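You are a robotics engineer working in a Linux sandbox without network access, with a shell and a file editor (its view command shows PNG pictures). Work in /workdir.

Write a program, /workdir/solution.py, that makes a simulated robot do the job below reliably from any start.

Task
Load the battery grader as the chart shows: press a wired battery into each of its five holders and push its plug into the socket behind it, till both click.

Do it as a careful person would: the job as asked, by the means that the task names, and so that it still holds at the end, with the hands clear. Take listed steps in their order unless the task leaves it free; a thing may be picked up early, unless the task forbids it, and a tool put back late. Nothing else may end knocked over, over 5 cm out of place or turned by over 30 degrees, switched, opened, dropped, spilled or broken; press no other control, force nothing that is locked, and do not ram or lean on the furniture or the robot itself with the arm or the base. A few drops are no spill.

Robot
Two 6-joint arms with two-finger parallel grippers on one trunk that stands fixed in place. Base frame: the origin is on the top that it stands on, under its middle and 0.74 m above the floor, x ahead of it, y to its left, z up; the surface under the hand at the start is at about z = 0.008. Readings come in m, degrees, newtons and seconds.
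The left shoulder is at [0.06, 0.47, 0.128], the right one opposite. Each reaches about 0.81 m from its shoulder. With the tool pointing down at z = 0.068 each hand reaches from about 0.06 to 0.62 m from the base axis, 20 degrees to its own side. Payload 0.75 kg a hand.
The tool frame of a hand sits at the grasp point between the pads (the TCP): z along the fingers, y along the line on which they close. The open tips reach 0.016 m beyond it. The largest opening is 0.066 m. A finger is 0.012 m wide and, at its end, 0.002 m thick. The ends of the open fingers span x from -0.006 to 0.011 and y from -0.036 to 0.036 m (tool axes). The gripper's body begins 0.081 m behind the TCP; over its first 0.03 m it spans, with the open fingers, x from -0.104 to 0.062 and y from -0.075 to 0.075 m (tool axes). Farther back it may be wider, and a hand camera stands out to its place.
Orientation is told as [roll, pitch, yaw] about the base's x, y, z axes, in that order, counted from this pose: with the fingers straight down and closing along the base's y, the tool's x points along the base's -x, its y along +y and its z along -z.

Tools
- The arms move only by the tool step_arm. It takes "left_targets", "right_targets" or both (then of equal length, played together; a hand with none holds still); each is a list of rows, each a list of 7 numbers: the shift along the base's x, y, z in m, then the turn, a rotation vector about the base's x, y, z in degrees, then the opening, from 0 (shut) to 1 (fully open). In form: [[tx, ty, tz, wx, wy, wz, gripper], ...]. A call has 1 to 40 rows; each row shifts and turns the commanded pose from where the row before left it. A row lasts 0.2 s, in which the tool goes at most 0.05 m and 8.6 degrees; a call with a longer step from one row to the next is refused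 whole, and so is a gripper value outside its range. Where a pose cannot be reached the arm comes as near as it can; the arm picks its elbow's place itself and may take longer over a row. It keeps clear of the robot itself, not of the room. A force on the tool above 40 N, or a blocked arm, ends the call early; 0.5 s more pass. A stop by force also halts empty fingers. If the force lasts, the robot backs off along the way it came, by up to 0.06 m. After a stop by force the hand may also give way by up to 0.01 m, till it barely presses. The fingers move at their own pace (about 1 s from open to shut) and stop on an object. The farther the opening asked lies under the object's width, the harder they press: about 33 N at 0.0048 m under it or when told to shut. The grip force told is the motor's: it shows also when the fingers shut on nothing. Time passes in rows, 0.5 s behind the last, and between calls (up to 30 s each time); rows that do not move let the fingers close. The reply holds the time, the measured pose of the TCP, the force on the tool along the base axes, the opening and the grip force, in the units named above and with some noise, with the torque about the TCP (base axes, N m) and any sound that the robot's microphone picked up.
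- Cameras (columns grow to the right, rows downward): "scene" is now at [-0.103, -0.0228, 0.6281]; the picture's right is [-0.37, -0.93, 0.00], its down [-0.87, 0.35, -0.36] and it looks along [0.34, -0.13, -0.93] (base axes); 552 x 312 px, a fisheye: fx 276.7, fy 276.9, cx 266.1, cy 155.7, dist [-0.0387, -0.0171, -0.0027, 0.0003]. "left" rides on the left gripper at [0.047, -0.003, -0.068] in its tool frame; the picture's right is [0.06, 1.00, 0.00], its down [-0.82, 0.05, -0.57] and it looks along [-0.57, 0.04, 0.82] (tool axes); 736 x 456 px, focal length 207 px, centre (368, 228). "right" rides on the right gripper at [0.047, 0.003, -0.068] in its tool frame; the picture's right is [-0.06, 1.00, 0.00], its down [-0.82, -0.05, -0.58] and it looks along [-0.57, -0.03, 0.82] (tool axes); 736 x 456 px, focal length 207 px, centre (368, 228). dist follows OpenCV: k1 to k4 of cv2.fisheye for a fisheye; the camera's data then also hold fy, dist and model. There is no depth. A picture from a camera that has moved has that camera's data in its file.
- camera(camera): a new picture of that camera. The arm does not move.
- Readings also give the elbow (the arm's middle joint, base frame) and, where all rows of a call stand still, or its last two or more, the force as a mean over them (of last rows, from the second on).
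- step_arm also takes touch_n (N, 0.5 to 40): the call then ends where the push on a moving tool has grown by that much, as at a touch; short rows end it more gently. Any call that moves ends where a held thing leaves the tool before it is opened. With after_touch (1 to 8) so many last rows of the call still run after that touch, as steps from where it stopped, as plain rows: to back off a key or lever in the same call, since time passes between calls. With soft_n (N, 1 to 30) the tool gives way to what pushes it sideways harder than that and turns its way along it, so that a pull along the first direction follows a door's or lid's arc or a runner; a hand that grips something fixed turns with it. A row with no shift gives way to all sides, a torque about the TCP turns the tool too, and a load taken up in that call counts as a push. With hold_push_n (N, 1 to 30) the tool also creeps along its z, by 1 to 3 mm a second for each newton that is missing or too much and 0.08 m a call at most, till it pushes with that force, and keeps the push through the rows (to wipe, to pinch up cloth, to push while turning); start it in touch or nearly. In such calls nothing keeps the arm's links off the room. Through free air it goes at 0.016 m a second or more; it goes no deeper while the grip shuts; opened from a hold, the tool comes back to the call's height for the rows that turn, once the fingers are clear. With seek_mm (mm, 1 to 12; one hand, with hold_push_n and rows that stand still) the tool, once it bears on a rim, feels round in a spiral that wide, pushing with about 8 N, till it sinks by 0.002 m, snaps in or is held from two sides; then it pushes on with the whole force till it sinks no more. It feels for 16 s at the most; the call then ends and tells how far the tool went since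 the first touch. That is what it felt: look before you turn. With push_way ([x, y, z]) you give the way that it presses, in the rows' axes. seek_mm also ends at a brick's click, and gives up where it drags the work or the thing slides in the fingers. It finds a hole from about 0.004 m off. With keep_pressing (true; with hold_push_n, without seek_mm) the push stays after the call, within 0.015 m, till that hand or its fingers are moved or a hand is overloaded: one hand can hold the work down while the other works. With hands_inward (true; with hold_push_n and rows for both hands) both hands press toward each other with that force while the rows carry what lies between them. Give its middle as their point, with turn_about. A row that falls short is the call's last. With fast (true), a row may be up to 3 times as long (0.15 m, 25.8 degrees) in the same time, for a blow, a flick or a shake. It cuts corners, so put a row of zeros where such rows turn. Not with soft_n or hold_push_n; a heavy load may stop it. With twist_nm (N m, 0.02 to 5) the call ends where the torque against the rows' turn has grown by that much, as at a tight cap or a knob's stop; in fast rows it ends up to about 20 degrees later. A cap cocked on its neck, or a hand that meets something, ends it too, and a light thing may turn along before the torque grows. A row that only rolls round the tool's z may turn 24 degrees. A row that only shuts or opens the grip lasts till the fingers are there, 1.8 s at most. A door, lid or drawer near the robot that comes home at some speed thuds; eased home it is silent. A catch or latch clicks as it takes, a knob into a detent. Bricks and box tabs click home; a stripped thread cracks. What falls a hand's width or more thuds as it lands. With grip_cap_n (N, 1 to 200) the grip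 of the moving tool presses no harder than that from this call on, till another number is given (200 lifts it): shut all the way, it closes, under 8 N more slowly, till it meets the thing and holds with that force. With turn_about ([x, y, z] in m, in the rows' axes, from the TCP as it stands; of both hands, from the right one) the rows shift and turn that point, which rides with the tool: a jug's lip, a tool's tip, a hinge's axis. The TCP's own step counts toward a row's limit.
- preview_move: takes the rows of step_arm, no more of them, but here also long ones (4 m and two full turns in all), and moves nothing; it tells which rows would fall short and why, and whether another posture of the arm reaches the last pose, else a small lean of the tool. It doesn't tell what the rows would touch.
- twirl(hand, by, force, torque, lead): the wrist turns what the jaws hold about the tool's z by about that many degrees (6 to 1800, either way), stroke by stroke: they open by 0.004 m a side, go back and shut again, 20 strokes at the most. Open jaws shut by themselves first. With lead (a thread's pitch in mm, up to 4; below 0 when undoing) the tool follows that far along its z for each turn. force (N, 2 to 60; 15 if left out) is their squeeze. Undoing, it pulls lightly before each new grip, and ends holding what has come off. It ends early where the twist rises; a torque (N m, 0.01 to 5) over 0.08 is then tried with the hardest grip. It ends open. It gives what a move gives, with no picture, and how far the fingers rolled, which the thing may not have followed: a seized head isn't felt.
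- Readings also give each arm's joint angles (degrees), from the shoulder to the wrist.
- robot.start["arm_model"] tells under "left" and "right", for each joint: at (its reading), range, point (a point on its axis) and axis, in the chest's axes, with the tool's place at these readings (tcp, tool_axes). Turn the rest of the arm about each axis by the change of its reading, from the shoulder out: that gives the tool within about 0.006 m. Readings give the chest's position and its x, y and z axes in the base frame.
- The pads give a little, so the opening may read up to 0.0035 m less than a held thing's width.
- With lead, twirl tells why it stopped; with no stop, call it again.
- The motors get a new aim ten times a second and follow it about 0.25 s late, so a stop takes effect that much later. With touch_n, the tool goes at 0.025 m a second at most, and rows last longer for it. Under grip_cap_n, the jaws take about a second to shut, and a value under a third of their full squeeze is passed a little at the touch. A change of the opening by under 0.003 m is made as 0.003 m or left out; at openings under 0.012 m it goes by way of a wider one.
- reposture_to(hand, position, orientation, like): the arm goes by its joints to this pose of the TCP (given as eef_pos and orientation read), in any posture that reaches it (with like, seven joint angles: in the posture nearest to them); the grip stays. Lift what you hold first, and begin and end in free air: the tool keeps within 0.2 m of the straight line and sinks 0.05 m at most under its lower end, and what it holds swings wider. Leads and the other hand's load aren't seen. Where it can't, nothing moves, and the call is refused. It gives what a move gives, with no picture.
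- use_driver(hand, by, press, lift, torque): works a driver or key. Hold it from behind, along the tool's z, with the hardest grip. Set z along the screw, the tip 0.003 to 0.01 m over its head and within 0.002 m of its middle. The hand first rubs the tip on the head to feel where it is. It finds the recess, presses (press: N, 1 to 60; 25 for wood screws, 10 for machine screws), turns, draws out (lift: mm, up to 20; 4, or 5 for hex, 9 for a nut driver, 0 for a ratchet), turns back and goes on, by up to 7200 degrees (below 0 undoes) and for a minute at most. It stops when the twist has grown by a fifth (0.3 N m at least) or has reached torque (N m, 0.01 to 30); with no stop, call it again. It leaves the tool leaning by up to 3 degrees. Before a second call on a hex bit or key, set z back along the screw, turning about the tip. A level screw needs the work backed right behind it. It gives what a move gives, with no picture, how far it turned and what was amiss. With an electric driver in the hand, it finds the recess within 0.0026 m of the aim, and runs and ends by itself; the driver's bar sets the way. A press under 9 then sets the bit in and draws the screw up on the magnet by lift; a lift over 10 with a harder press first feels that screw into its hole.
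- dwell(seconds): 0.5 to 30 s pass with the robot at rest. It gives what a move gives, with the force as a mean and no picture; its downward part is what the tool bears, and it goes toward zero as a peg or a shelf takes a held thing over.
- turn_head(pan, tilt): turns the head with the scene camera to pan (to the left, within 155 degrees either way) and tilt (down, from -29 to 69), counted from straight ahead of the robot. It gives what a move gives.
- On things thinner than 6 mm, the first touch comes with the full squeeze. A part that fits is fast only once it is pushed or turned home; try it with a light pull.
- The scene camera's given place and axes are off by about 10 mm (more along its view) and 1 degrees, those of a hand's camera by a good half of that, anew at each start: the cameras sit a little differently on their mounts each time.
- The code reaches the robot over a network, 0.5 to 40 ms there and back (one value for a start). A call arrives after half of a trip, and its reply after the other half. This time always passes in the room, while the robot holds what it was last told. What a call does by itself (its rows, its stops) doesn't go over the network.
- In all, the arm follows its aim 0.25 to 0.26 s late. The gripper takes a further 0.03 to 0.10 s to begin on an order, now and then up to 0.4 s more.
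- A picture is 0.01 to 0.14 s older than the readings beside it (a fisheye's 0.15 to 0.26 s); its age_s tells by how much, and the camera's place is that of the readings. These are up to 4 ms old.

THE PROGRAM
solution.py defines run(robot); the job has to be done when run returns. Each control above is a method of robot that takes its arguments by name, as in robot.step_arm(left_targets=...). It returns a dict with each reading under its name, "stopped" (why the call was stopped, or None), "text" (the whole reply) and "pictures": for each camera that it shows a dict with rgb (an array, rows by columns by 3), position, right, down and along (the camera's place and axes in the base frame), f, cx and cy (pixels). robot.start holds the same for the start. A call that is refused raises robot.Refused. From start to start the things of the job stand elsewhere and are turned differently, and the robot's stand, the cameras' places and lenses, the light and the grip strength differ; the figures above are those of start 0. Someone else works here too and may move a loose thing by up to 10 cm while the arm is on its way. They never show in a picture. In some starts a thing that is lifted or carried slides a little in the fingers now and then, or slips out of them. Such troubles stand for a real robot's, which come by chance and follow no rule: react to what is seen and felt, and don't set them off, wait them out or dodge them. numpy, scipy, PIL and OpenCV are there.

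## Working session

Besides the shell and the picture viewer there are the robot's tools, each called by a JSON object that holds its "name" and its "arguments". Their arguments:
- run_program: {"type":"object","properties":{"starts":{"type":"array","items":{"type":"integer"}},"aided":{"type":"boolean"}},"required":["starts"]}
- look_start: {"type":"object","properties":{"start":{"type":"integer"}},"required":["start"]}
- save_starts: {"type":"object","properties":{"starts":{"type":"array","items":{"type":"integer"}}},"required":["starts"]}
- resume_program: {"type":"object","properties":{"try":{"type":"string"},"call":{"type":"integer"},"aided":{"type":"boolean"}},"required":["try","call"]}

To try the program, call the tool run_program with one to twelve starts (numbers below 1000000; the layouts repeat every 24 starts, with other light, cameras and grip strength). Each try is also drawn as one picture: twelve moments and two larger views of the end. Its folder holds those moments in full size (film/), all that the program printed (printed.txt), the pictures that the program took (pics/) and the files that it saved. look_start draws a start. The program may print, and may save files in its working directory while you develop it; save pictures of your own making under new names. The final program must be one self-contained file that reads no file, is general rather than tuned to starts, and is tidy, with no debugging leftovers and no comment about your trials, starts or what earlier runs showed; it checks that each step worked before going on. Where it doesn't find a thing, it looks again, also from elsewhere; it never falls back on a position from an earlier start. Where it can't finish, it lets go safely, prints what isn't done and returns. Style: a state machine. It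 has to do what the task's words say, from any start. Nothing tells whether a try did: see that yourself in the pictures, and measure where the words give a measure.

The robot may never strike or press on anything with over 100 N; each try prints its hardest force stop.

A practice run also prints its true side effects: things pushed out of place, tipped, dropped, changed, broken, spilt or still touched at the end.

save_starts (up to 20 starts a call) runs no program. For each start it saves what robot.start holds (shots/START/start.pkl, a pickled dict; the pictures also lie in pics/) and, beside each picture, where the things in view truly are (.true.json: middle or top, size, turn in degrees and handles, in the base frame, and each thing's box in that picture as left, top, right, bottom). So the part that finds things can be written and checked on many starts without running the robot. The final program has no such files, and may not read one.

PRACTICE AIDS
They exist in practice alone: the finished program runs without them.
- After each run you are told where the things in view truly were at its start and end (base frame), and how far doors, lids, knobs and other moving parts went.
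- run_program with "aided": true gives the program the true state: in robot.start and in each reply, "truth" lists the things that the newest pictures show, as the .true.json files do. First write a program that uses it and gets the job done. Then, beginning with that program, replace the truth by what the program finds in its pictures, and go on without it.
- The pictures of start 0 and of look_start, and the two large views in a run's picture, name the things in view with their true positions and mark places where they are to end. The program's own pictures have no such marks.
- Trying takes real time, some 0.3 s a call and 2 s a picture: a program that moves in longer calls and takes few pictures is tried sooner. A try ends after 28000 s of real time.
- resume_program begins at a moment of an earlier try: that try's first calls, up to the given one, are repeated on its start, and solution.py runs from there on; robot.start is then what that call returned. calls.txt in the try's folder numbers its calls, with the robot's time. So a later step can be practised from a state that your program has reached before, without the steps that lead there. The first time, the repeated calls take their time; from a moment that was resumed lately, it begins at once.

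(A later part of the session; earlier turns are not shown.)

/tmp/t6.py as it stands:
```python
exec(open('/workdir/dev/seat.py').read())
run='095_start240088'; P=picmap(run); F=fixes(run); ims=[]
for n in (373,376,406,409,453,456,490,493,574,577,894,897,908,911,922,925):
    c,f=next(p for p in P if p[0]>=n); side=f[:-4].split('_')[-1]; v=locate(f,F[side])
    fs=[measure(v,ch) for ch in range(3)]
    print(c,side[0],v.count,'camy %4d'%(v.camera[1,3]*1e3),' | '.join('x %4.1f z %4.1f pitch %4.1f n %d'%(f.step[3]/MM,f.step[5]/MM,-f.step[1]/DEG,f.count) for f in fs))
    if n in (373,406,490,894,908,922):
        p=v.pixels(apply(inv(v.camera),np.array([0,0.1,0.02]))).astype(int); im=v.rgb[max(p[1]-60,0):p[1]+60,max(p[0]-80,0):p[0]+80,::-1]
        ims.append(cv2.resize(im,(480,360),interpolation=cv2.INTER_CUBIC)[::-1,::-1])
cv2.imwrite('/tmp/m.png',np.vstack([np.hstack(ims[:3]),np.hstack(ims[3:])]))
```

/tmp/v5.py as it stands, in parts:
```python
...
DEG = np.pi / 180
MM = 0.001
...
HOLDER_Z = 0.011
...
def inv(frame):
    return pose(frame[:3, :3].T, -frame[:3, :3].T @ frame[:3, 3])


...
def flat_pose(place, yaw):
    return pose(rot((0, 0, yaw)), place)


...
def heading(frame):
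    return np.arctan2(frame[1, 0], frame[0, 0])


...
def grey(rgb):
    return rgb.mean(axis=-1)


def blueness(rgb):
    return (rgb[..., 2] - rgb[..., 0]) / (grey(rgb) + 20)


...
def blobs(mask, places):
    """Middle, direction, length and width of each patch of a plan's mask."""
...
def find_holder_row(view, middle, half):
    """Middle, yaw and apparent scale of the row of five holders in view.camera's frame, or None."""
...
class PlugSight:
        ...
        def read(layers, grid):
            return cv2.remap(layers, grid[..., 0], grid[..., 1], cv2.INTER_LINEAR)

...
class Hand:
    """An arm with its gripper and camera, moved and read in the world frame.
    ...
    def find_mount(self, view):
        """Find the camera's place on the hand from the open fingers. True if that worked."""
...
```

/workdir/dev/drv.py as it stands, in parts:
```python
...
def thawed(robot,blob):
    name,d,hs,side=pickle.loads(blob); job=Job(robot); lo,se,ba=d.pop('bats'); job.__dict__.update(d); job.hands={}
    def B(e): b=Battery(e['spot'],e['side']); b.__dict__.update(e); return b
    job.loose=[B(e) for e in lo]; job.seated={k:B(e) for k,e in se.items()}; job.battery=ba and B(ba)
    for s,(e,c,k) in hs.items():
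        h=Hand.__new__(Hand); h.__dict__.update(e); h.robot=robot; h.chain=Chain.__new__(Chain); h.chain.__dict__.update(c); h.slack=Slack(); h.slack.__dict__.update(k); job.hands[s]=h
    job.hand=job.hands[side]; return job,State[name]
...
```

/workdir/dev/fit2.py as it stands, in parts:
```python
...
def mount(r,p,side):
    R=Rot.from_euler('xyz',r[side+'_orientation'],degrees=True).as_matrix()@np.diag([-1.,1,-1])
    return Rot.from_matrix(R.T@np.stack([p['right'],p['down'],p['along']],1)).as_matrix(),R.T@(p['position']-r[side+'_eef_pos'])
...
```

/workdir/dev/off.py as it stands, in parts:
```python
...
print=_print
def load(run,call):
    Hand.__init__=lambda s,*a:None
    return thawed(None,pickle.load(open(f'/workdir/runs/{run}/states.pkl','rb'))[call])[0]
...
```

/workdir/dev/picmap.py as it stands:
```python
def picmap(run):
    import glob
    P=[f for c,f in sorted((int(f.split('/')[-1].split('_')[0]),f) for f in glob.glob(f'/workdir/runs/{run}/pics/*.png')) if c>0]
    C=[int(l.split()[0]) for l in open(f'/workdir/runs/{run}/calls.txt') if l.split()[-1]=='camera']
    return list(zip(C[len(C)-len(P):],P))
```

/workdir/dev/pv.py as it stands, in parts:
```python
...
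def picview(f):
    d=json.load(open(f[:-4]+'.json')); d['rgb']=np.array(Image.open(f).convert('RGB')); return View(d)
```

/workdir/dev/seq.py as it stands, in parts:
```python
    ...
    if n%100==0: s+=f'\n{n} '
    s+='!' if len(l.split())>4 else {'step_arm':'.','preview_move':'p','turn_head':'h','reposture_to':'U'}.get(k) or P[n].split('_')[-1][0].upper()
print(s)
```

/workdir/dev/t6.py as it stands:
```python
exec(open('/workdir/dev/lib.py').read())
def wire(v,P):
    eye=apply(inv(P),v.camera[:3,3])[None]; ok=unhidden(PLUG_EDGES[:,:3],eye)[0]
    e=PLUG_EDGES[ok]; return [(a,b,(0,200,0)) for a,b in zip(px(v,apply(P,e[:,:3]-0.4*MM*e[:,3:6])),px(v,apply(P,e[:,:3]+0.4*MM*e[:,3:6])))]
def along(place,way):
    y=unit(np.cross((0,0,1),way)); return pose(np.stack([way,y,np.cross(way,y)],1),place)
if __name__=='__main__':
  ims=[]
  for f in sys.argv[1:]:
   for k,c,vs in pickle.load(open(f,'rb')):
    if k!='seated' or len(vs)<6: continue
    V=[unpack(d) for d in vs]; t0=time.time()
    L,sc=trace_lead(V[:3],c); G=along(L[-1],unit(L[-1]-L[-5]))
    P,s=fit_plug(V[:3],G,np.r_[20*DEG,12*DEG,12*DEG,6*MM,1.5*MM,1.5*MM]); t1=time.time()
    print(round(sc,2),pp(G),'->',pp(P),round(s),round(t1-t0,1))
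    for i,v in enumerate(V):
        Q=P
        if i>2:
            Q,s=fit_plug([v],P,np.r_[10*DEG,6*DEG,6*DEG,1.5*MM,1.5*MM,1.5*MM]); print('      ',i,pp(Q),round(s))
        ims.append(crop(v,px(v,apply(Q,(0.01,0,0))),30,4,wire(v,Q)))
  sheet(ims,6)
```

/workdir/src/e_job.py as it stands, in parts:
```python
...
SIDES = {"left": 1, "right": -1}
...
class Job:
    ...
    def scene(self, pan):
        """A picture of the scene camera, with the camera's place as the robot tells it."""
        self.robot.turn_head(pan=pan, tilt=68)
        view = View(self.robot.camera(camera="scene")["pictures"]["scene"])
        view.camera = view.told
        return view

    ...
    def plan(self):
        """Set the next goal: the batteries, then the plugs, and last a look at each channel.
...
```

```bash
cd /workdir && python3 - <<'E'
from PIL import Image
import glob
r='runs/111_start600020/pics/'
fs=['005_scene','007_left','010_left','012_left','014_left','017_left']
W=Image.new('RGB',(736*2,456*3))
for i,f in enumerate(fs):
    W.paste(Image.open(r+f+'.png').convert('RGB'),((i%2)*736,(i//2)*456))
W.save('/tmp/m.png')
E
cat dev/off.py | head -60
```

```text
# offline: load(run,call) gives a thawed job without a robot
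import glob,os
os.chdir('/tmp')
exec(''.join(open(f).read() for f in sorted(glob.glob('/workdir/src/[a-e]_*.py'))+['/workdir/dev/x_dev.py','/workdir/dev/drv.py']))
print=_print
def load(run,call):
    Hand.__init__=lambda s,*a:None
    return thawed(None,pickle.load(open(f'/workdir/runs/{run}/states.pkl','rb'))[call])[0]
def why(h,ts):
    out=[]
    for t in ts:
        j=h.joints_for(t); out.append('S%.2f'%h.stretch(t) if h.stretch(t)>=0.965 else 'none' if j is None else 'j5=%d'%(j[4]/DEG) if j[4]<15*DEG else 'ok')
    return out
import json; exec(open('/workdir/dev/picmap.py').read())
exec('def crop'+open('/workdir/dev/lib.py').read().split('def crop')[1]); exec('def wire'+open('/workdir/dev/t6.py').read().split('def wire')[1].split('def along')[0])
def views_at(run,n0,n1):
    S=pickle.load(open(f'/workdir/runs/{run}/states.pkl','rb')); Hand.__init__=lambda s,*a:None
    job=thawed(None,S[min(k for k in S if k>n0)])[0]; out=[]
    for c,f in picmap(run):
        if n0<c<=n1 and 'scene' not in f:
            h=job.hands[f[:-4].split('_')[-1]]; v=picview(f)
            m0=inv(h.chain.tool)@picview(f'/workdir/runs/{run}/pics/000_{h.side}.png').told
            j=h.chain.solve(v.told@inv(m0)); cam=h.stand@h.chain.forward(j+h.zeros)[0]@h.trim@h.mount
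            fit=Fit(v,grader_outline,cam,np.eye(4),np.r_[[1*DEG]*3,[3*MM]*3],(10,6,3,2),cam[:3,3])
            v.camera=inv(fit.pose)@cam if fit.count>=25 else cam; v.cover=finger_cover(v,h.mount,0.0655); v.n=c; v.count=fit.count; out.append(v)
    return out
def polyline(v,L,col=(0,255,0)):
    p=px(v,L); return [(a,(a+b)/2,col) for a,b in zip(p,p[1:])]
```

View /tmp/m.png

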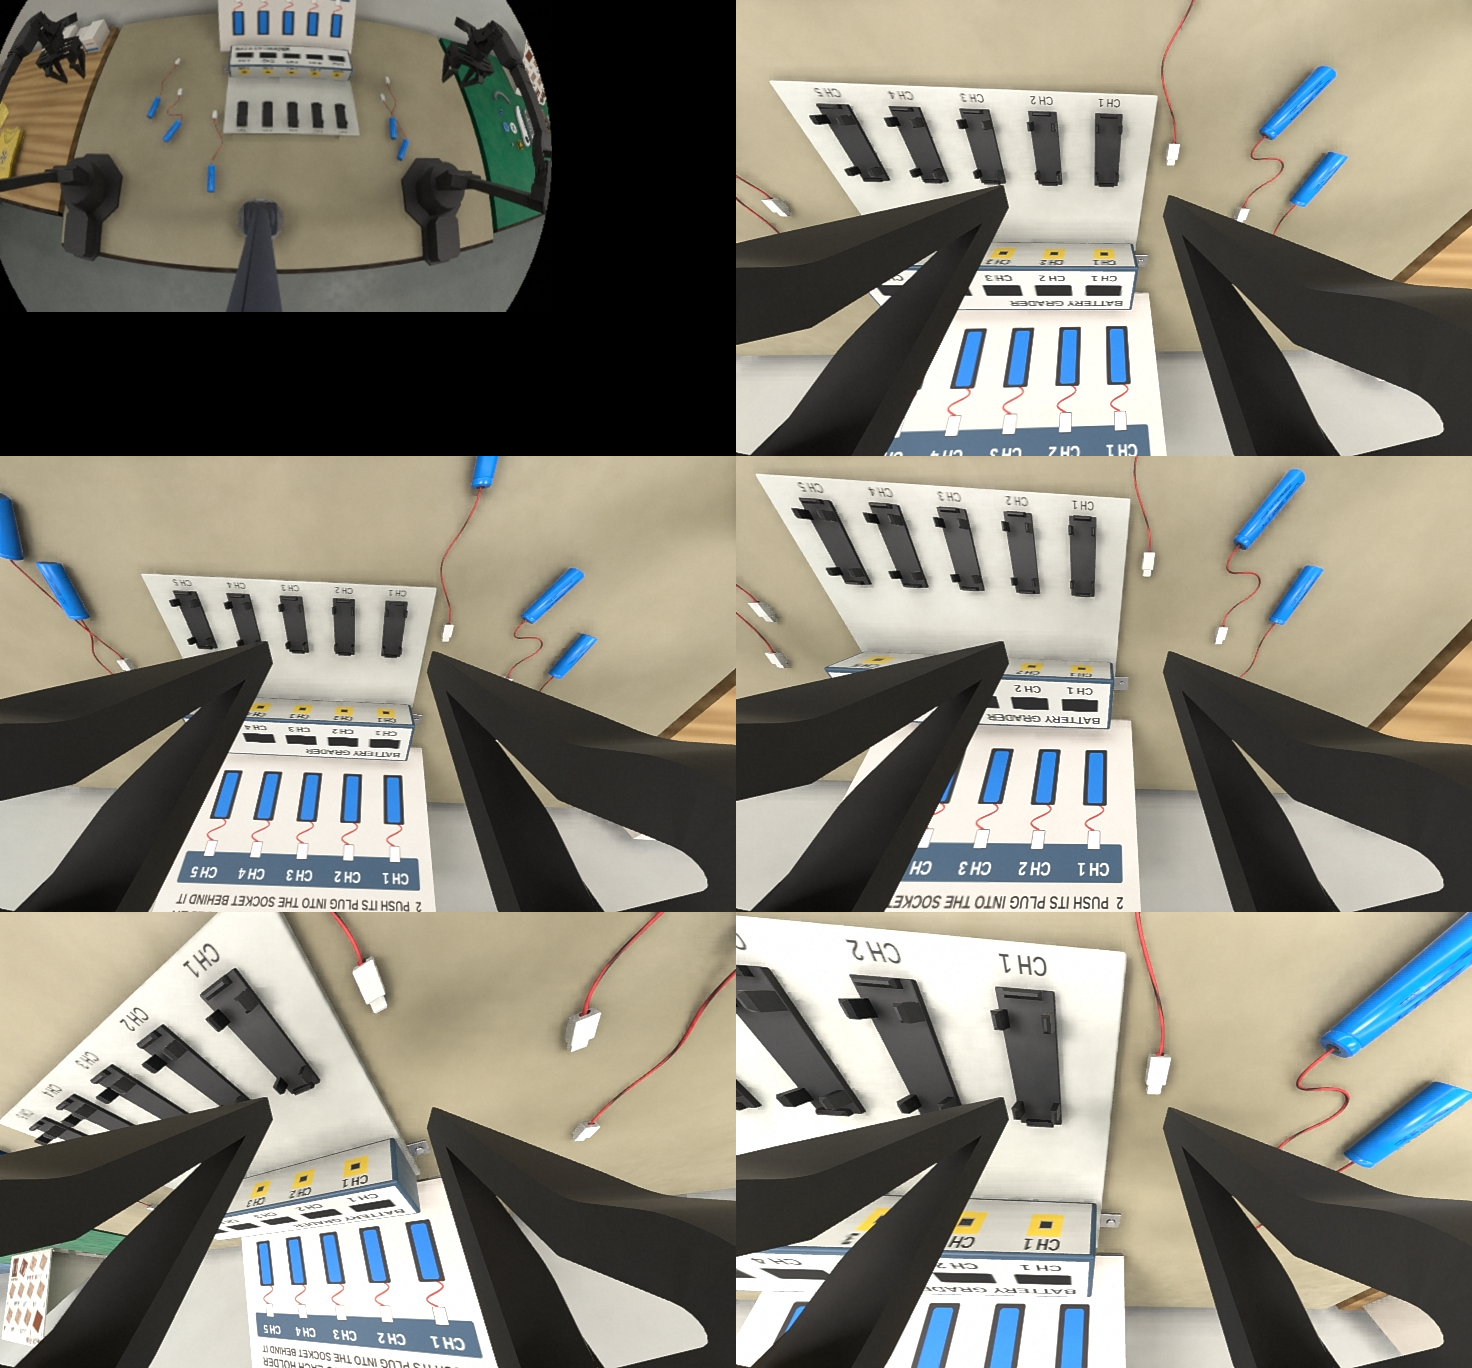

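```bash
cd /workdir && cat dev/picmap.py; grep -n "def picview" -A12 dev/*.py | head -30; cat runs/111_start600020/pics/012_left.json; ls shots | wc -l; ls runs | wc -l; du -sh runs
```

```text
def picmap(run):
    import glob
    P=[f for c,f in sorted((int(f.split('/')[-1].split('_')[0]),f) for f in glob.glob(f'/workdir/runs/{run}/pics/*.png')) if c>0]
    C=[int(l.split()[0]) for l in open(f'/workdir/runs/{run}/calls.txt') if l.split()[-1]=='camera']
    return list(zip(C[len(C)-len(P):],P))
dev/lib.py:19:def picview(f):
dev/lib.py-20-    d=json.load(open(f[:-4]+'.json')); d['rgb']=cv2.imread(f)[...,::-1]; v=View(d); v.camera=v.told; return v
dev/lib.py-21-def unpack(d):
dev/lib.py-22-    v=View.__new__(View); v.camera=d['camera']; v.rgb=cv2.imdecode(np.frombuffer(d['jpg'],np.uint8),1).astype(np.float32); v.focal=d['focal']; v.centre=d['centre']; v.fisheye=None
dev/lib.py-23-    v.smooth=cv2.GaussianBlur(v.rgb,(0,0),0.7); v.d=d; v.cover=finger_cover(v,d['mount'],d['width']); return v
dev/lib.py-24-def px(v,P): return v.pixels(apply(inv(v.camera),P))
dev/lib.py-25-def pp(P): return '%s %s'%((P[:3,3]/MM).round(1),Rotation.from_matrix(P[:3,:3]).as_euler('ZYX',degrees=True).round(1))
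--
dev/pv.py:3:def picview(f):
dev/pv.py-4-    d=json.load(open(f[:-4]+'.json')); d['rgb']=np.array(Image.open(f).convert('RGB')); return View(d)
{"position": [0.2659, 0.0596, 0.284], "right": [-0.0516, 0.9987, -0.0057], "down": [0.8205, 0.0457, 0.5698], "along": [0.5693, 0.0247, -0.8217], "f": 207.4, "cx": 368.0, "cy": 228.0, "age_s": 0.044}147
289
12G	runs
```

{"name": "save_starts", "arguments": {"starts": [600020,600006]}}

```text
shots/600020: start.pkl, pics/000_scene.true.json, pics/000_right.true.json, pics/000_left.true.json
shots/600006: start.pkl, pics/000_scene.true.json, pics/000_right.true.json, pics/000_left.true.json
```

```bash
cd /workdir && cat > dev/cal.py <<'E'
# offline replay of the first calibration pictures
import sys
exec(open('/workdir/dev/off.py').read())
START=pickle.load(open('/workdir/shots/600020/start.pkl','rb'))
class R: start=START
def calib_views(run):
    fs=[f for c,f in picmap(run)]
    sc=[f for f in fs if 'scene' in f][0]
    row=find_holder_row(picview(sc),(0.28,0),(0.3,0.4))
    if row is None: print(run,'no scene row'); return
    stand=inv(flat_pose((*row[0],0),row[1]))
    for side in SIDES:
        h=Hand(R,side); m0=h.mount.copy(); h.stand=stand
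        P=[picview(f'/workdir/runs/{run}/pics/000_{side}.png')]
        for f in [f for f in fs if side in f][:4]:
            v=picview(f)
            if v.told[2,3]<0.22: break
            P.append(v)
            ok=any(h.find_mount(p) for p in P)
            v.camera=stand@v.told@inv(m0)@h.mount
            yield side,f,v,ok,h
if __name__=='__main__' and len(sys.argv)>1:
    ims=[]
    for side,f,v,ok,h in calib_views(sys.argv[1]):
        row=find_holder_row(v,(0,0),(0.12,0.25))
        rgb,places=v.plan((0,0),(0.12,0.25),HOLDER_Z,1.5*MM)
        level=grey(rgb)
        dark=(level>0)&(level<0.55*ndimage.maximum_filter(ndimage.uniform_filter(level,5),25))&(blueness(rgb)<0.35)
        print(side,f[-14:],ok,row)
        for b in blobs(dark,places):
            if b[2]>0.04: print('   ',b[0].round(3),round(b[1]/DEG),round(b[2],3),round(b[3],3))
        ims.append(np.hstack([rgb,np.dstack([dark*255]*3)]))
    cv2.imwrite('/tmp/m.png',cv2.resize(np.vstack(ims).astype(np.uint8)[...,::-1],None,fx=1.5,fy=1.5))
E
python3 dev/cal.py 111_start600020
```

```text
left s/007_left.png True None
    [0.006 0.167] 179 0.051 0.026
    [0.018 0.11 ] -178 0.077 0.028
    [0.02  0.044] -180 0.078 0.029
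    [ 0.074 -0.07 ] 121 0.222 0.089
    [ 0.023 -0.089] 177 0.08 0.034
    [ 0.024 -0.157] 176 0.08 0.037
    [0.092 0.214] 82 0.056 0.043
left s/010_left.png True None
    [0.019 0.109] -178 0.079 0.028
    [0.021 0.043] -179 0.079 0.028
    [ 0.023 -0.024] 180 0.08 0.03
    [ 0.07  -0.129] 118 0.197 0.089
    [ 0.028 -0.16 ] 178 0.081 0.035
    [0.008 0.169] 161 0.041 0.018
    [0.077 0.2  ] 87 0.074 0.062
left s/012_left.png True (array([ 0.0237, -0.0183]), np.float64(0.026111250459567036), np.float64(0.9903549827990724))
    [0.015 0.172] -177 0.06 0.039
    [0.02  0.112] -179 0.076 0.028
    [0.022 0.047] -180 0.076 0.029
    [ 0.024 -0.018] 179 0.076 0.03
    [ 0.025 -0.083] 178 0.077 0.033
    [ 0.027 -0.149] 177 0.077 0.036
    [0.091 0.164] -177 0.049 0.003
right /024_right.png True (array([ 0.018 , -0.0279]), np.float64(0.05915578691857447), np.float64(0.9719343058453777))
    [-0.043  0.141] -152 0.053 0.005
    [0.01 0.1 ] -176 0.074 0.031
    [0.014 0.038] -176 0.076 0.03
    [ 0.018 -0.025] -177 0.076 0.028
    [ 0.021 -0.089] -177 0.077 0.028
    [ 0.026 -0.156] -178 0.078 0.029
    [0.101 0.035] 78 0.135 0.033
    [ 0.096 -0.224] 119 0.045 0.039
```

View /tmp/m.png

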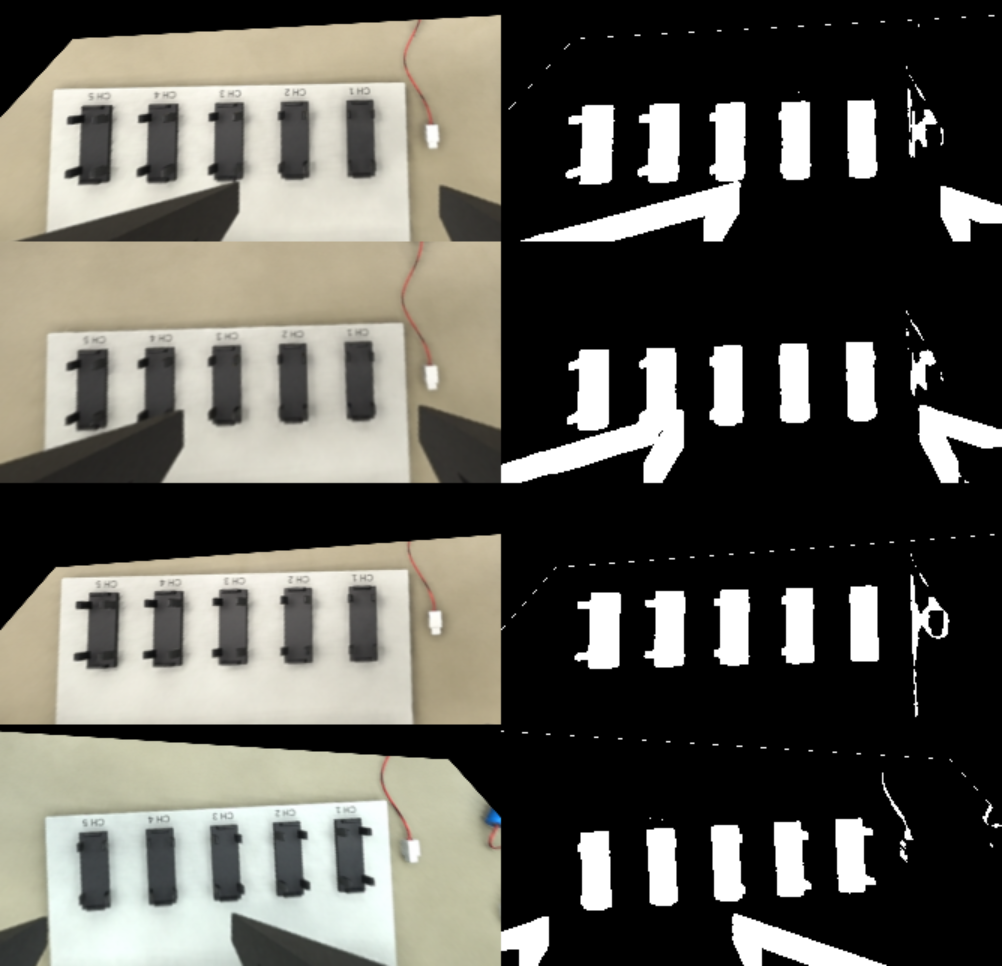

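```bash
cd /workdir && sed -n 640,910p src/e_job.py
```

```text
                     for x, aside, z, yaw, pitch in PLUGGING]
        on_top = plug[0, 3] > PANEL_X - 0.01 and abs(plug[1, 3] - y) < LANE and plug[2, 3] > TOP_Z and plug[0, 0] > 0.5
        tool = plug @ inv(held)
        lift = [shifted(tool, -0.006, 0, 0.012)] if on_top else self.swing(tool, held[:3, 3], LEAD_LENGTH, top)
        return list(map(hand.leaning, lift + way))

    def find_plug(self):
        """Follow a seated battery's lead to its plug."""
        seat, home = seat_pose(self.channel), socket_pose(self.channel)
        self.take(self.hands_for(home)[0])
        if self.seated[self.channel].tail()[0] < 0.12:
            self.views = self.look_at((0.05, seat[1, 3], PLATE_Z), STEEP)
        else:
            self.views = self.look_at((0.15, seat[1, 3], TOP_Z), SLANT)
        need(len(self.views) > 1, "the lead cannot be looked at")
        for stations in (None, STEEP, SLANT):
            if stations:
                self.views += self.look_at(self.lead[-1], stations)
            neighbours = [seat_pose(other) for other in self.seated if abs(other - self.channel) == 1]
            traces = self.follow_lead(self.views, seat, neighbours)
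            self.plug, score, self.lead = locate_plug(self.views, traces)
            note("plug", len(self.views), pp(self.plug), round(score))
            keep("plug", self.plug, self.views)
            off_socket = np.linalg.norm(apply(self.plug, NOSE_TIP) - apply(home, PLUG_NOSE[0] * AHEAD))
            if off_socket < 4 * MM and self.plug[0, 0] > 0.95:
                return State.CHECK_PLUG
            foreign = any(np.linalg.norm(between(socket_pose(other), self.plug)[3:]) < 0.012 for other in self.plugged)
            if score > (55 if stations is None else 42) and not foreign and belongs(self.views, self.plug, self.lead):
                return State.RELAY if self.failures["in a row", self.goal] > 1 else State.PICK_PLUG
        self.plug, self.lead = None, traces[0][0]
        return State.RELAY

    def relay(self):
        """Lay a lead whose plug cannot be taken straight ahead, up to the top of the grader.

        If that has not helped twice, the lead ends in a hook, and only a pinch close to the plug will do.
        """
        root = apply(seat_pose(self.channel), CELL_HALF * AHEAD)
        hooked = self.failures["relay", self.channel] % 5 > 1
        self.failures["relay", self.channel] += 1
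        self.failures["in a row", self.goal] = 0

        def routes(tool, length):
            for height, tilt in product((0.048, 0.06), (20, 0, 35)):
                place = root + 0.91 * length * unit(np.array([0.11, 0, height]))
                yield self.swing(tool, TIP - (0, 0, 0.005), length, tip_pose(place, 0, tilt * DEG))

        fixed = [trace_lead(self.views, seat_pose(other))[0][0] for other in self.plugged]
        pieces = [piece for piece in lone_pieces(self.views, self.lead, fixed) if not hooked or piece[0] > 0.118]
        route = self.pinch_lead(self.hands_for(socket_pose(self.channel)), pieces, routes)
        if hooked and not route:
            return State.TURN_HOOK
        need(route, "there is no room for the fingers at the lead")
        need(self.hand.move(*route[:-1], pace=0.012) and self.hand.move(route[-1], pace=0.008), "the lead is caught")
        self.failures[self.goal] += 1
        self.release(0.024)
        return State.CHECK_CELL if self.failures[self.goal] < TRIES else State.PLAN

    def turn_hook(self):
        """Roll a battery in its holder, which lays a hook in its lead on its side, toward the middle."""
        self.roll_and_press(np.pi / 2 if self.channel > 2 else -np.pi / 2)
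        return State.CHECK_CELL

    def roll_cell(self):
        """Roll a battery in its holder, which turns its plug flat by way of the lead."""
        self.failures["roll", self.channel] += 1
        self.roll_and_press(-twist(self.plug))
        return State.CHECK_CELL

    def come_to_plug(self):
        """Bring a hand close to the best grasp on the plug that it can carry on from. Gives that grasp, or None."""
        home = socket_pose(self.channel)
        for (plug, angles), hand in product(plug_grasps(self.plug), self.hands_for(home)):
            hold = plug_hold(plug, angles)
            grasp, held = plug @ hold, squared(inv(hold))
            path = self.plugging_path(hand, grasp @ held, held)
            if (is_clear(grasp, 0.021, self.plugged) and can_carry(hand, [grasp] + path)
                    and hand.can_link([home @ inv(held)]) and self.come_near(hand, grasp, 0.03, path)):
                return plug, angles, hold
        return None

    def see_plug(self, guess, doubt):
        """The pose of the plug before the open fingers."""
        view = self.hand.look()
        self.hand.find_grader(view)
        plug, score = fit_plug(sights_of([view], (2, 1.3, 0.8)), guess, np.r_[5 * DEG, doubt, 5 * DEG, [1.5 * MM] * 3])
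        note("pregrasp", pp(plug), round(score))
        keep("pregrasp", plug, [view])
        need(score > 12, "the plug is no longer where it was")
        return plug

    def pick_plug(self):
        """Take the plug by its sides, looking at it again on the way down."""
        may_roll = self.failures["roll", self.channel] < 4 + self.failures["relay", self.channel]
        for _ in range(2):
            if self.plug[2, 3] > TOP_Z and abs(twist(self.plug)) > 20 * DEG and may_roll:
                return State.ROLL_CELL
            grasp = self.come_to_plug()
            if grasp is None:
                return State.RELAY
            guess, angles, hold = grasp
            self.plug = self.see_plug(guess, 10 * DEG)
            askew = angles[::2].any() and np.linalg.norm(between(guess, self.plug)[:3]) > 10 * DEG
            if not askew and self.hand.can_link([self.plug @ hold]):
                break
        hand = self.hand
        hand.opening = 0.022
        for _ in range(3):
            hand.settle(drawn_back(self.plug @ hold, 0.008), 1 * MM, 4)
            guess, self.plug = self.plug, self.see_plug(self.plug, 5 * DEG)
            if np.linalg.norm(apply(self.plug @ hold, TIP) - apply(guess @ hold, TIP)) < 2.5 * MM:
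                break
        plug = self.plug
        deeper = plug_hold(plug, angles)
        self.take_hold(plug @ (hold if deeper is None else deeper), PLUG_GRIP)
        note("width", hand.value("width"), (angles / DEG).round(), (apply(inv(plug), hand.tip()) / MM).round(1))
        self.held = squared(inv(hand.tool()) @ plug)
        return State.CARRY_PLUG

    def carry_plug(self):
        """Bring the plug before its socket, and see how it lies in the fingers."""
        hand = self.hand
        *over, front = self.plugging_path(hand, hand.tool() @ self.held, self.held)
        need(hand.move(*over, pace=0.012) and hand.settle(over[-1], 4 * MM, 3) and hand.move(front, pace=0.012),
             "the way to the socket is blocked")
        self.held, self.touches = self.see_held_plug().pose, 0
        return State.TOUCH_PANEL

    def nose_at(self, depth, height=0):
        """The tool pose that has the plug's nose that deep in the panel and that far over the socket's middle."""
        return shifted(socket_pose(self.channel), x=PLUG_BODY[1, 0] - NOSE_TIP[0] + depth, z=height) @ inv(self.held)

    def touch_panel(self):
        """A picture tells only along which ray the plug's tip lies; a light touch over the socket tells how far.

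        The tip counts as seen only before the plain yellow between the hole and the mark's upper edge.
        """
        hand, nose = self.hand, apply(self.held, NOSE_TIP)
        self.touches += 1
        need(self.touches < 5, "the plug does not click into its socket")
        need(hand.approach(self.nose_at(-0.003, 0.0047), nose, AHEAD, 0.010), "the plug does not get to the panel")
        hand.press(self.nose_at(0.005, 0.0047), nose, AHEAD, TOUCH_FORCES, stay=True)
        fit = self.see_held_plug()
        on_yellow = np.count_nonzero(fit.matched[:, 9] == SHADED_YELLOW) >= 8
        held = fit.pose if on_yellow else pitched(self.held, 6 * DEG)
        eye, edge = apply(hand.tool(), hand.mount[:3, 3]), apply(hand.tool() @ held, PLUG_NOSE[1] * (1, 0, 1))
        shift = (edge - eye) * (PANEL_X - edge[0]) / (edge - eye)[0]
        note("touch", (shift / MM).round(1), round(((edge + shift)[2] - SOCKET_Z) / MM, 1))
        self.held = shifted(held, *(hand.tool()[:3, :3].T @ shift))
        hand.relax()
        need(np.linalg.norm(shift) < 0.007, "the plug does not touch the panel where it should")
        need(is_clear(self.nose_at(0.005), 0.011), "the fingers hold the plug too near to its nose")
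        return State.PUSH_PLUG if on_yellow and (edge + shift)[2] > SOCKET_Z + 4.4 * MM else State.TOUCH_PANEL

    def push_plug(self):
        """Push a plug till it clicks. One that comes away at a light pull is aimed anew; one that sticks is left in."""
        hand, nose = self.hand, apply(self.held, NOSE_TIP)
        need(hand.approach(self.nose_at(-0.001), nose, AHEAD, 0.012), "the plug does not get to its socket")
        if hand.press(self.nose_at(0.007), nose, AHEAD, PLUG_FORCES, entered=6.3 * MM):
            self.plugged.add(self.channel)
            self.clicked.add(self.channel)
            self.failures[self.goal] = min(self.failures[self.goal], TRIES - 3)
            self.release(0.022)
            return State.PLAN
        hand.move(self.nose_at(-0.012), pace=0.01)
        if apply(hand.tool(), nose)[0] < PANEL_X - 2 * MM:
            self.held = self.see_held_plug().pose
            return State.TOUCH_PANEL
        hand.relax()
        self.release(0.022)
        return State.CHECK_PLUG

    def check_plug(self):
        """See from above that a plug is all the way in its socket. It must have clicked, too."""
        home = socket_pose(self.channel)
        views = self.look_at(home[:3, 3], OVERHEAD)
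        need(views, "the socket cannot be looked at")
        gap, score = plug_gap(views, home)
        note("gap", gap / MM, round(score), [plug_gap([view], home)[0] / MM for view in views])
        keep("home", home, views)
        if score < -5 * len(views):
            self.plugged.discard(self.channel)
            self.clicked.discard(self.channel)
        need(score > 8 * len(views), "the plug is not seen in its socket")
        self.plugged.add(self.channel)
        if gap > 3 * MM or self.channel not in self.clicked:
            self.plug = shifted(home, x=-gap)
            return State.RESEAT_PLUG
        self.checked.add(self.channel)
        return State.PLAN

    # Setbacks, and the end.

    def reseat_cell(self):
        """Press home a battery that stands proud. It is rolled so that a bent lead points up, off the holder's wall."""
        seat = seat_pose(self.channel)
        _, aside, up = apply(inv(seat), trace_lead(self.views, seat)[0][0][3])
        note("root", round(aside / MM, 1), round(up / MM, 1))
        self.checked.clear()
        self.roll_and_press(np.arctan2(aside, max(up, 0) + 0.006))
        self.failures[self.goal] += 1
        return State.PLAN

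    def reseat_plug(self):
        """Take hold of a plug that stands a little out of its socket, and push it home."""
        tool = self.plug @ tip_pose((0.007, 0, -0.0045), 0, 30 * DEG)
        self.checked.clear()
        need(any(self.come_near(hand, tool, 0.022, []) for hand in self.hands_for(tool)), "the plug is out of reach")
        self.hand.find_grader(self.hand.look())
        self.take_hold(tool, PLUG_GRIP)
        if self.press_home(PLUG_FORCES):
            self.clicked.add(self.channel)
        self.failures[self.goal] += 1
        self.release(0.022)
        return State.PLAN

    def finish(self):
        """Take both hands away, and tell what is not done."""
        for hand in self.hands.values():
            self.park(hand)
        for channel in sorted(set(CHANNELS) - self.checked):
            lack = ("has no battery" if channel not in self.seated
                    else "is not plugged in" if channel not in self.plugged
                    else "could not be confirmed by sight")
            print(f"Not done: CH {channel + 1} {lack}.")

    def let_go(self):
        """Set down what the hand holds, and draw back.

        A battery goes on its holder or on the bench, a plug on top of the grader.
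        """
        hand = self.hand
        hand.relax()
        if self.held is not None and self.holds(CELL_GRIP):
            place = self.holding(shifted(seat_pose(self.channel), z=0.008), self.held)
            if np.linalg.norm(apply(place, TIP) - hand.tip()) > 0.04 and self.channel not in self.plugged:
                place = flat_pose((*self.open_strip() + (0.03, 0), CELL_R + 0.001), 0) @ inv(self.held)
                self.rise(hand, LIFT)
                hand.move(*(shifted(place, x=x, z=z) for x, z in ((0.1, LIFT), (0.08, 0.12), (0, 0.02))), pace=0.02)
            hand.settle(place, 1.5 * MM, 3)
        elif self.held is not None and self.holds(PLUG_GRIP):
            y = CHANNEL_Y[self.channel]
            way = [pitched(flat_pose((x, y, z), 0), pitch * DEG) @ inv(self.held)
                   for x, z, pitch in ((0.085, 0.04, 0), (0.09, 0.075, 10), (0.147, 0.074, 20))]
            hand.move(*way, pace=0.012)
            hand.settle(way[-1], 3 * MM, 2)
        elif hand.opening == 0 and self.goal == "battery":
            hand.move(tip_pose((*hand.tip()[:2], ground(hand.tip(), 0.05) + 0.03)), pace=0.015)
        self.release(max(hand.opening, 0.028))
        self.rise(hand)

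    def step(self, state):
        """Run one state, and give the next."""
        try:
            return getattr(self, state.name.lower())()
        except (Setback, self.robot.Refused, np.linalg.LinAlgError) as trouble:
            print(f"{state.name}: {trouble}")
            self.failures.update([self.goal, ("in a row", self.goal)])
            with suppress(self.robot.Refused):
                self.let_go()
            if self.goal == "setup":
                return State.FIND_GRADER if self.failures["setup"] < TRIES else State.FINISH
            return State.PLAN


def run(robot):
    job, state = Job(robot), State.FIND_GRADER
    while state is not None:
        state = job.step(state)
```

```bash
cd /workdir && cat > /tmp/st.py <<'E'
exec(open('/workdir/dev/off.py').read())
Hand.__init__=lambda s,*a:None
for f in sorted(glob.glob('/workdir/runs/*/states.pkl'))[-90:]:
    try:
        S=pickle.load(open(f,'rb')); ks=sorted(S)
        k=[k for k in ks if k>18][0]
        if k>45: continue
        j=thawed(None,S[k])[0]
        a,b=(inv(h.stand) for h in j.hands.values())
        print(f.split('/')[-2],k,((a[:3,3]-b[:3,3])/MM).round(1),round((heading(a)-heading(b))/DEG,1),a[:2,3].round(3))
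    except Exception as e: print(f,repr(e)[:60])
E
python3 /tmp/st.py 2>&1 | tail -70
```

```text
050_start3 22 [-9.3  1.9  0.1] 0.3 [ 0.321 -0.03 ]
050_start4 22 [ 8.2 -8.4 -0.1] -1.0 [ 0.33  -0.036]
050_start6 22 [-9.1  2.7  0.3] 0.4 [0.33  0.071]
053_start10 22 [-7.5 -0.  -0.2] -0.1 [ 0.33  -0.033]
053_start15 22 [3.9 8.3 0. ] 0.9 [ 0.282 -0.075]
053_start16 22 [-7.7 -2.9  0.1] -0.5 [ 0.326 -0.082]
053_start18 22 [ -1.4 -11.7   0. ] -1.7 [ 0.273 -0.084]
053_start19 22 [-19.4  -1.8  -0.3] 0.0 [ 0.269 -0.088]
053_start20 22 [-15.4 -11.2  -0.1] -1.1 [ 0.266 -0.086]
053_start23 22 [-4.6 -7.   0.4] -0.7 [ 0.326 -0.083]
053_start5 22 [4.3 1.7 0.2] 0.4 [ 0.33  -0.077]
053_start9 22 [ 4.8 11.1  0.2] 1.5 [ 0.29  -0.074]
058_start34 27 [-8.6  0.6 -0.1] -0.1 [ 0.33  -0.033]
059_start25 22 [ -8.  -15.6  -0.3] -2.1 [ 0.317 -0.045]
059_start26 22 [ 5.2  1.8 -0.1] 0.2 [ 0.338 -0.028]
059_start30 22 [-8.9  2.4  0.3] 0.6 [0.33 0.07]
059_start36 22 [ 1.1  4.4 -0.2] -0.2 [ 0.327 -0.027]
059_start38 22 [-0.8 -5.   0.1] -1.0 [ 0.275 -0.084]
059_start41 22 [ 1.  -4.6 -0.1] -0.8 [ 0.325 -0.031]
059_start45 22 [-2.   0.9 -0.2] 0.2 [ 0.13 -0.03]
059_start46 22 [ 1.1 -2.5  0.5] 0.1 [ 0.32  -0.029]
066_start48 22 [16.2  2.4  0.1] -0.1 [ 0.34  -0.076]
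066_start52 22 [ 7.6 -9.7  0. ] -0.8 [ 0.33  -0.036]
066_start55 24 [-13.2  -2.5  -0.3] -0.0 [ 0.167 -0.083]
066_start57 22 [ 5.8 11.8 -0.2] 1.4 [ 0.291 -0.074]
066_start59 28 [-30.5   5.2  -0. ] 0.0 [ 0.284 -0.079]
066_start60 22 [ 2.6  5.1 -0.1] -0.1 [ 0.328 -0.027]
066_start61 22 [ 8.9 -8.9  0.4] -1.2 [ 0.281 -0.08 ]
066_start68 22 [-15.3 -11.9  -0.1] -1.6 [ 0.266 -0.087]
066_start71 25 [-3.2 -7.5  0.2] -0.7 [ 0.326 -0.083]
068_start59 28 [-30.4   5.2  -0. ] 0.1 [ 0.284 -0.079]
076_start75 22 [-8.7  1.9 -0.2] 0.5 [ 0.321 -0.03 ]
076_start77 22 [4.2 0.6 0. ] 0.4 [ 0.33  -0.078]
076_start80 22 [18.1  2.5  0.2] -0.4 [ 0.288 -0.021]
076_start85 22 [ 9.2 -9.  -0.1] -1.3 [ 0.281 -0.079]
076_start87 22 [ 2.3  7.  -0. ] 0.8 [ 0.281 -0.076]
076_start88 22 [-7.4 -2.1 -0. ] -0.3 [ 0.327 -0.081]
076_start90 22 [ -1.3 -11.9   0. ] -1.6 [ 0.273 -0.084]
076_start91 22 [-19.5  -0.8  -0.4] 0.3 [ 0.269 -0.087]
076_start93 22 [-1.7  0.8  0.2] 0.4 [ 0.131 -0.03 ]
078_start103 22 [-13.2  -2.1  -0.2] -0.1 [ 0.167 -0.082]
078_start107 22 [-1.8  7.3  0.1] 1.4 [ 0.283 -0.079]
078_start108 22 [2.4 4.6 0.1] 0.0 [ 0.328 -0.028]
078_start109 22 [ 8.8 -9.6 -0. ] -1.3 [ 0.281 -0.08 ]
078_start112 22 [-8.3 -2.2  0.1] -0.5 [ 0.327 -0.081]
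078_start73 22 [ -7.8 -15.7  -0.2] -2.1 [ 0.317 -0.045]
078_start81 22 [ 5.1 11.3  0.1] 1.4 [ 0.29  -0.074]
078_start86 22 [-0.2 -4.3  0.4] -0.9 [ 0.275 -0.084]
078_start92 22 [-14.5 -10.7  -0.4] -1.7 [ 0.266 -0.085]
083_start4814 22 [-0.1 -5.7  0.2] -1.0 [ 0.276 -0.085]
083_start4815 22 [ 1.8  6.5 -0. ] 0.7 [ 0.281 -0.077]
083_start4819 26 [-18.9  -1.9  -0.3] 0.1 [ 0.269 -0.087]
083_start4820 22 [-15.  -12.3  -0.1] -1.7 [ 0.266 -0.087]
083_start4821 22 [-2.5  0.3  0.3] 0.3 [ 0.13 -0.03]
096_start240088 26 [-6.9 -2.9 -0.1] -0.4 [ 0.327 -0.082]
097_start360021 25 [-2.7  0.1 -0.1] 0.1 [ 0.129 -0.03 ]
100_start480012 20 [ 0.3  4.6 -0.1] -0.3 [ 0.327 -0.027]
101_start480012 37 [-0.3  4.   0. ] -0.0 [ 0.327 -0.027]
102_start480012 27 [-0.5  4.   0. ] -0.0 [ 0.327 -0.027]
103_start480012 27 [-0.5  4.   0. ] -0.0 [ 0.327 -0.027]
104_start480012 22 [ 0.7  4.6 -0. ] -0.4 [ 0.327 -0.027]
108_start480025 22 [ -7.5 -14.3  -0.5] -2.1 [ 0.317 -0.044]
108_start480036 22 [ 1.7  3.9 -0. ] 0.1 [ 0.327 -0.027]
108_start480037 30 [10.  -9.7  0.2] -1.6 [ 0.281 -0.08 ]
108_start480049 22 [ -8.5 -16.4  -0.2] -2.1 [ 0.317 -0.046]
108_start480060 22 [ 1.8  5.  -0.3] 0.1 [ 0.328 -0.027]
108_start480061 26 [ 9.5 -9.5  0.1] -1.3 [ 0.281 -0.08 ]
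108_start480084 22 [ 2.   4.8 -0. ] -0.2 [ 0.327 -0.028]
108_start480085 22 [ 9.3 -9.1  0.5] -1.3 [ 0.281 -0.08 ]
```

```bash
cd /workdir && python3 dev/cal.py 109_start600006 && cat > dev/cal_cache.py <<'E'
import sys
part=int(sys.argv.pop())
exec(open('/workdir/dev/cal.py').read())
seen={}
for d in sorted(glob.glob('/workdir/runs/*_start*')):
    r=d.split('/')[-1]
    try:
        L=[l.split()[-1] for l in open(d+'/calls.txt')]
        n=len([f for f in glob.glob(d+'/pics/*.png') if not f.split('/')[-1].startswith('000')])
    except Exception: continue
    if L[:6]==['step_arm','step_arm','turn_head','camera','step_arm','camera'] and n==L.count('camera') and len(L)>30:
        seen[r.split('start')[1]]=r
out=[]
for r in sorted(seen.values())[part::2]:
    try:
        for side,f,v,ok,h in calib_views(r): out.append((r,side,f,ok,v.camera,h.mount.copy(),h.stand.copy()))
    except Exception as e: print(r,repr(e))
pickle.dump(out,open(f'/tmp/calc{part}.pkl','wb')); print(len(seen),len(out))
E
export OMP_NUM_THREADS=1 OPENBLAS_NUM_THREADS=1; (time timeout 560 python3 dev/cal_cache.py 0) & timeout 560 python3 dev/cal_cache.py 1; wait
```

```text
left s/007_left.png True (array([ 0.0088, -0.0031]), np.float64(0.01276675494478216), np.float64(0.9945548284730695))
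    [-0.042 -0.229] 151 0.096 0.018
    [0.007 0.128] -180 0.076 0.028
    [ 0.009 -0.003] 180 0.076 0.03
    [0.007 0.063] -179 0.077 0.028
    [ 0.009 -0.069] 180 0.076 0.032
    [ 0.01  -0.134] -179 0.077 0.034
    [ 0.108 -0.014] 106 0.07 0.026
    [0.108 0.224] 72 0.047 0.026
right /020_right.png True None
    [-0.076 -0.235] 151 0.045 0.008
    [-0.001 -0.145] 178 0.077 0.029
    [ 0.001 -0.079] 177 0.076 0.028
    [0.05 0.07] 73 0.265 0.113
    [0.009 0.117] 175 0.077 0.034
    [ 0.07  -0.229] 159 0.079 0.038
right /022_right.png True None
    [-0.085 -0.233] 150 0.063 0.009
    [-0.003 -0.148] 178 0.076 0.029
    [-0.    -0.082] 178 0.076 0.027
    [ 0.001 -0.017] 177 0.076 0.028
    [0.042 0.109] 71 0.196 0.121
    [ 0.06 -0.22] 157 0.107 0.052
right /024_right.png True None
    [-0.001 -0.143] 178 0.077 0.028
    [ 0.001 -0.077] 177 0.077 0.029
    [ 0.004 -0.011] 176 0.077 0.031
    [0.007 0.054] 175 0.077 0.033
    [0.009 0.119] 174 0.077 0.035
    [0.05  0.185] -158 0.059 0.009
    [0.111 0.017] 84 0.119 0.02
right /027_right.png True None
    [-0.004 -0.152] 178 0.076 0.028
    [-0.002 -0.086] 177 0.076 0.027
    [ 0.    -0.021] 177 0.075 0.028
    [0.029 0.106] 84 0.196 0.125
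    [ 0.022 -0.237] 169 0.068 0.027
    [0.104 0.179] 87 0.068 0.033
140 173
140 168
real	1m29.569s
user	1m26.545s
sys	0m0.711s
```

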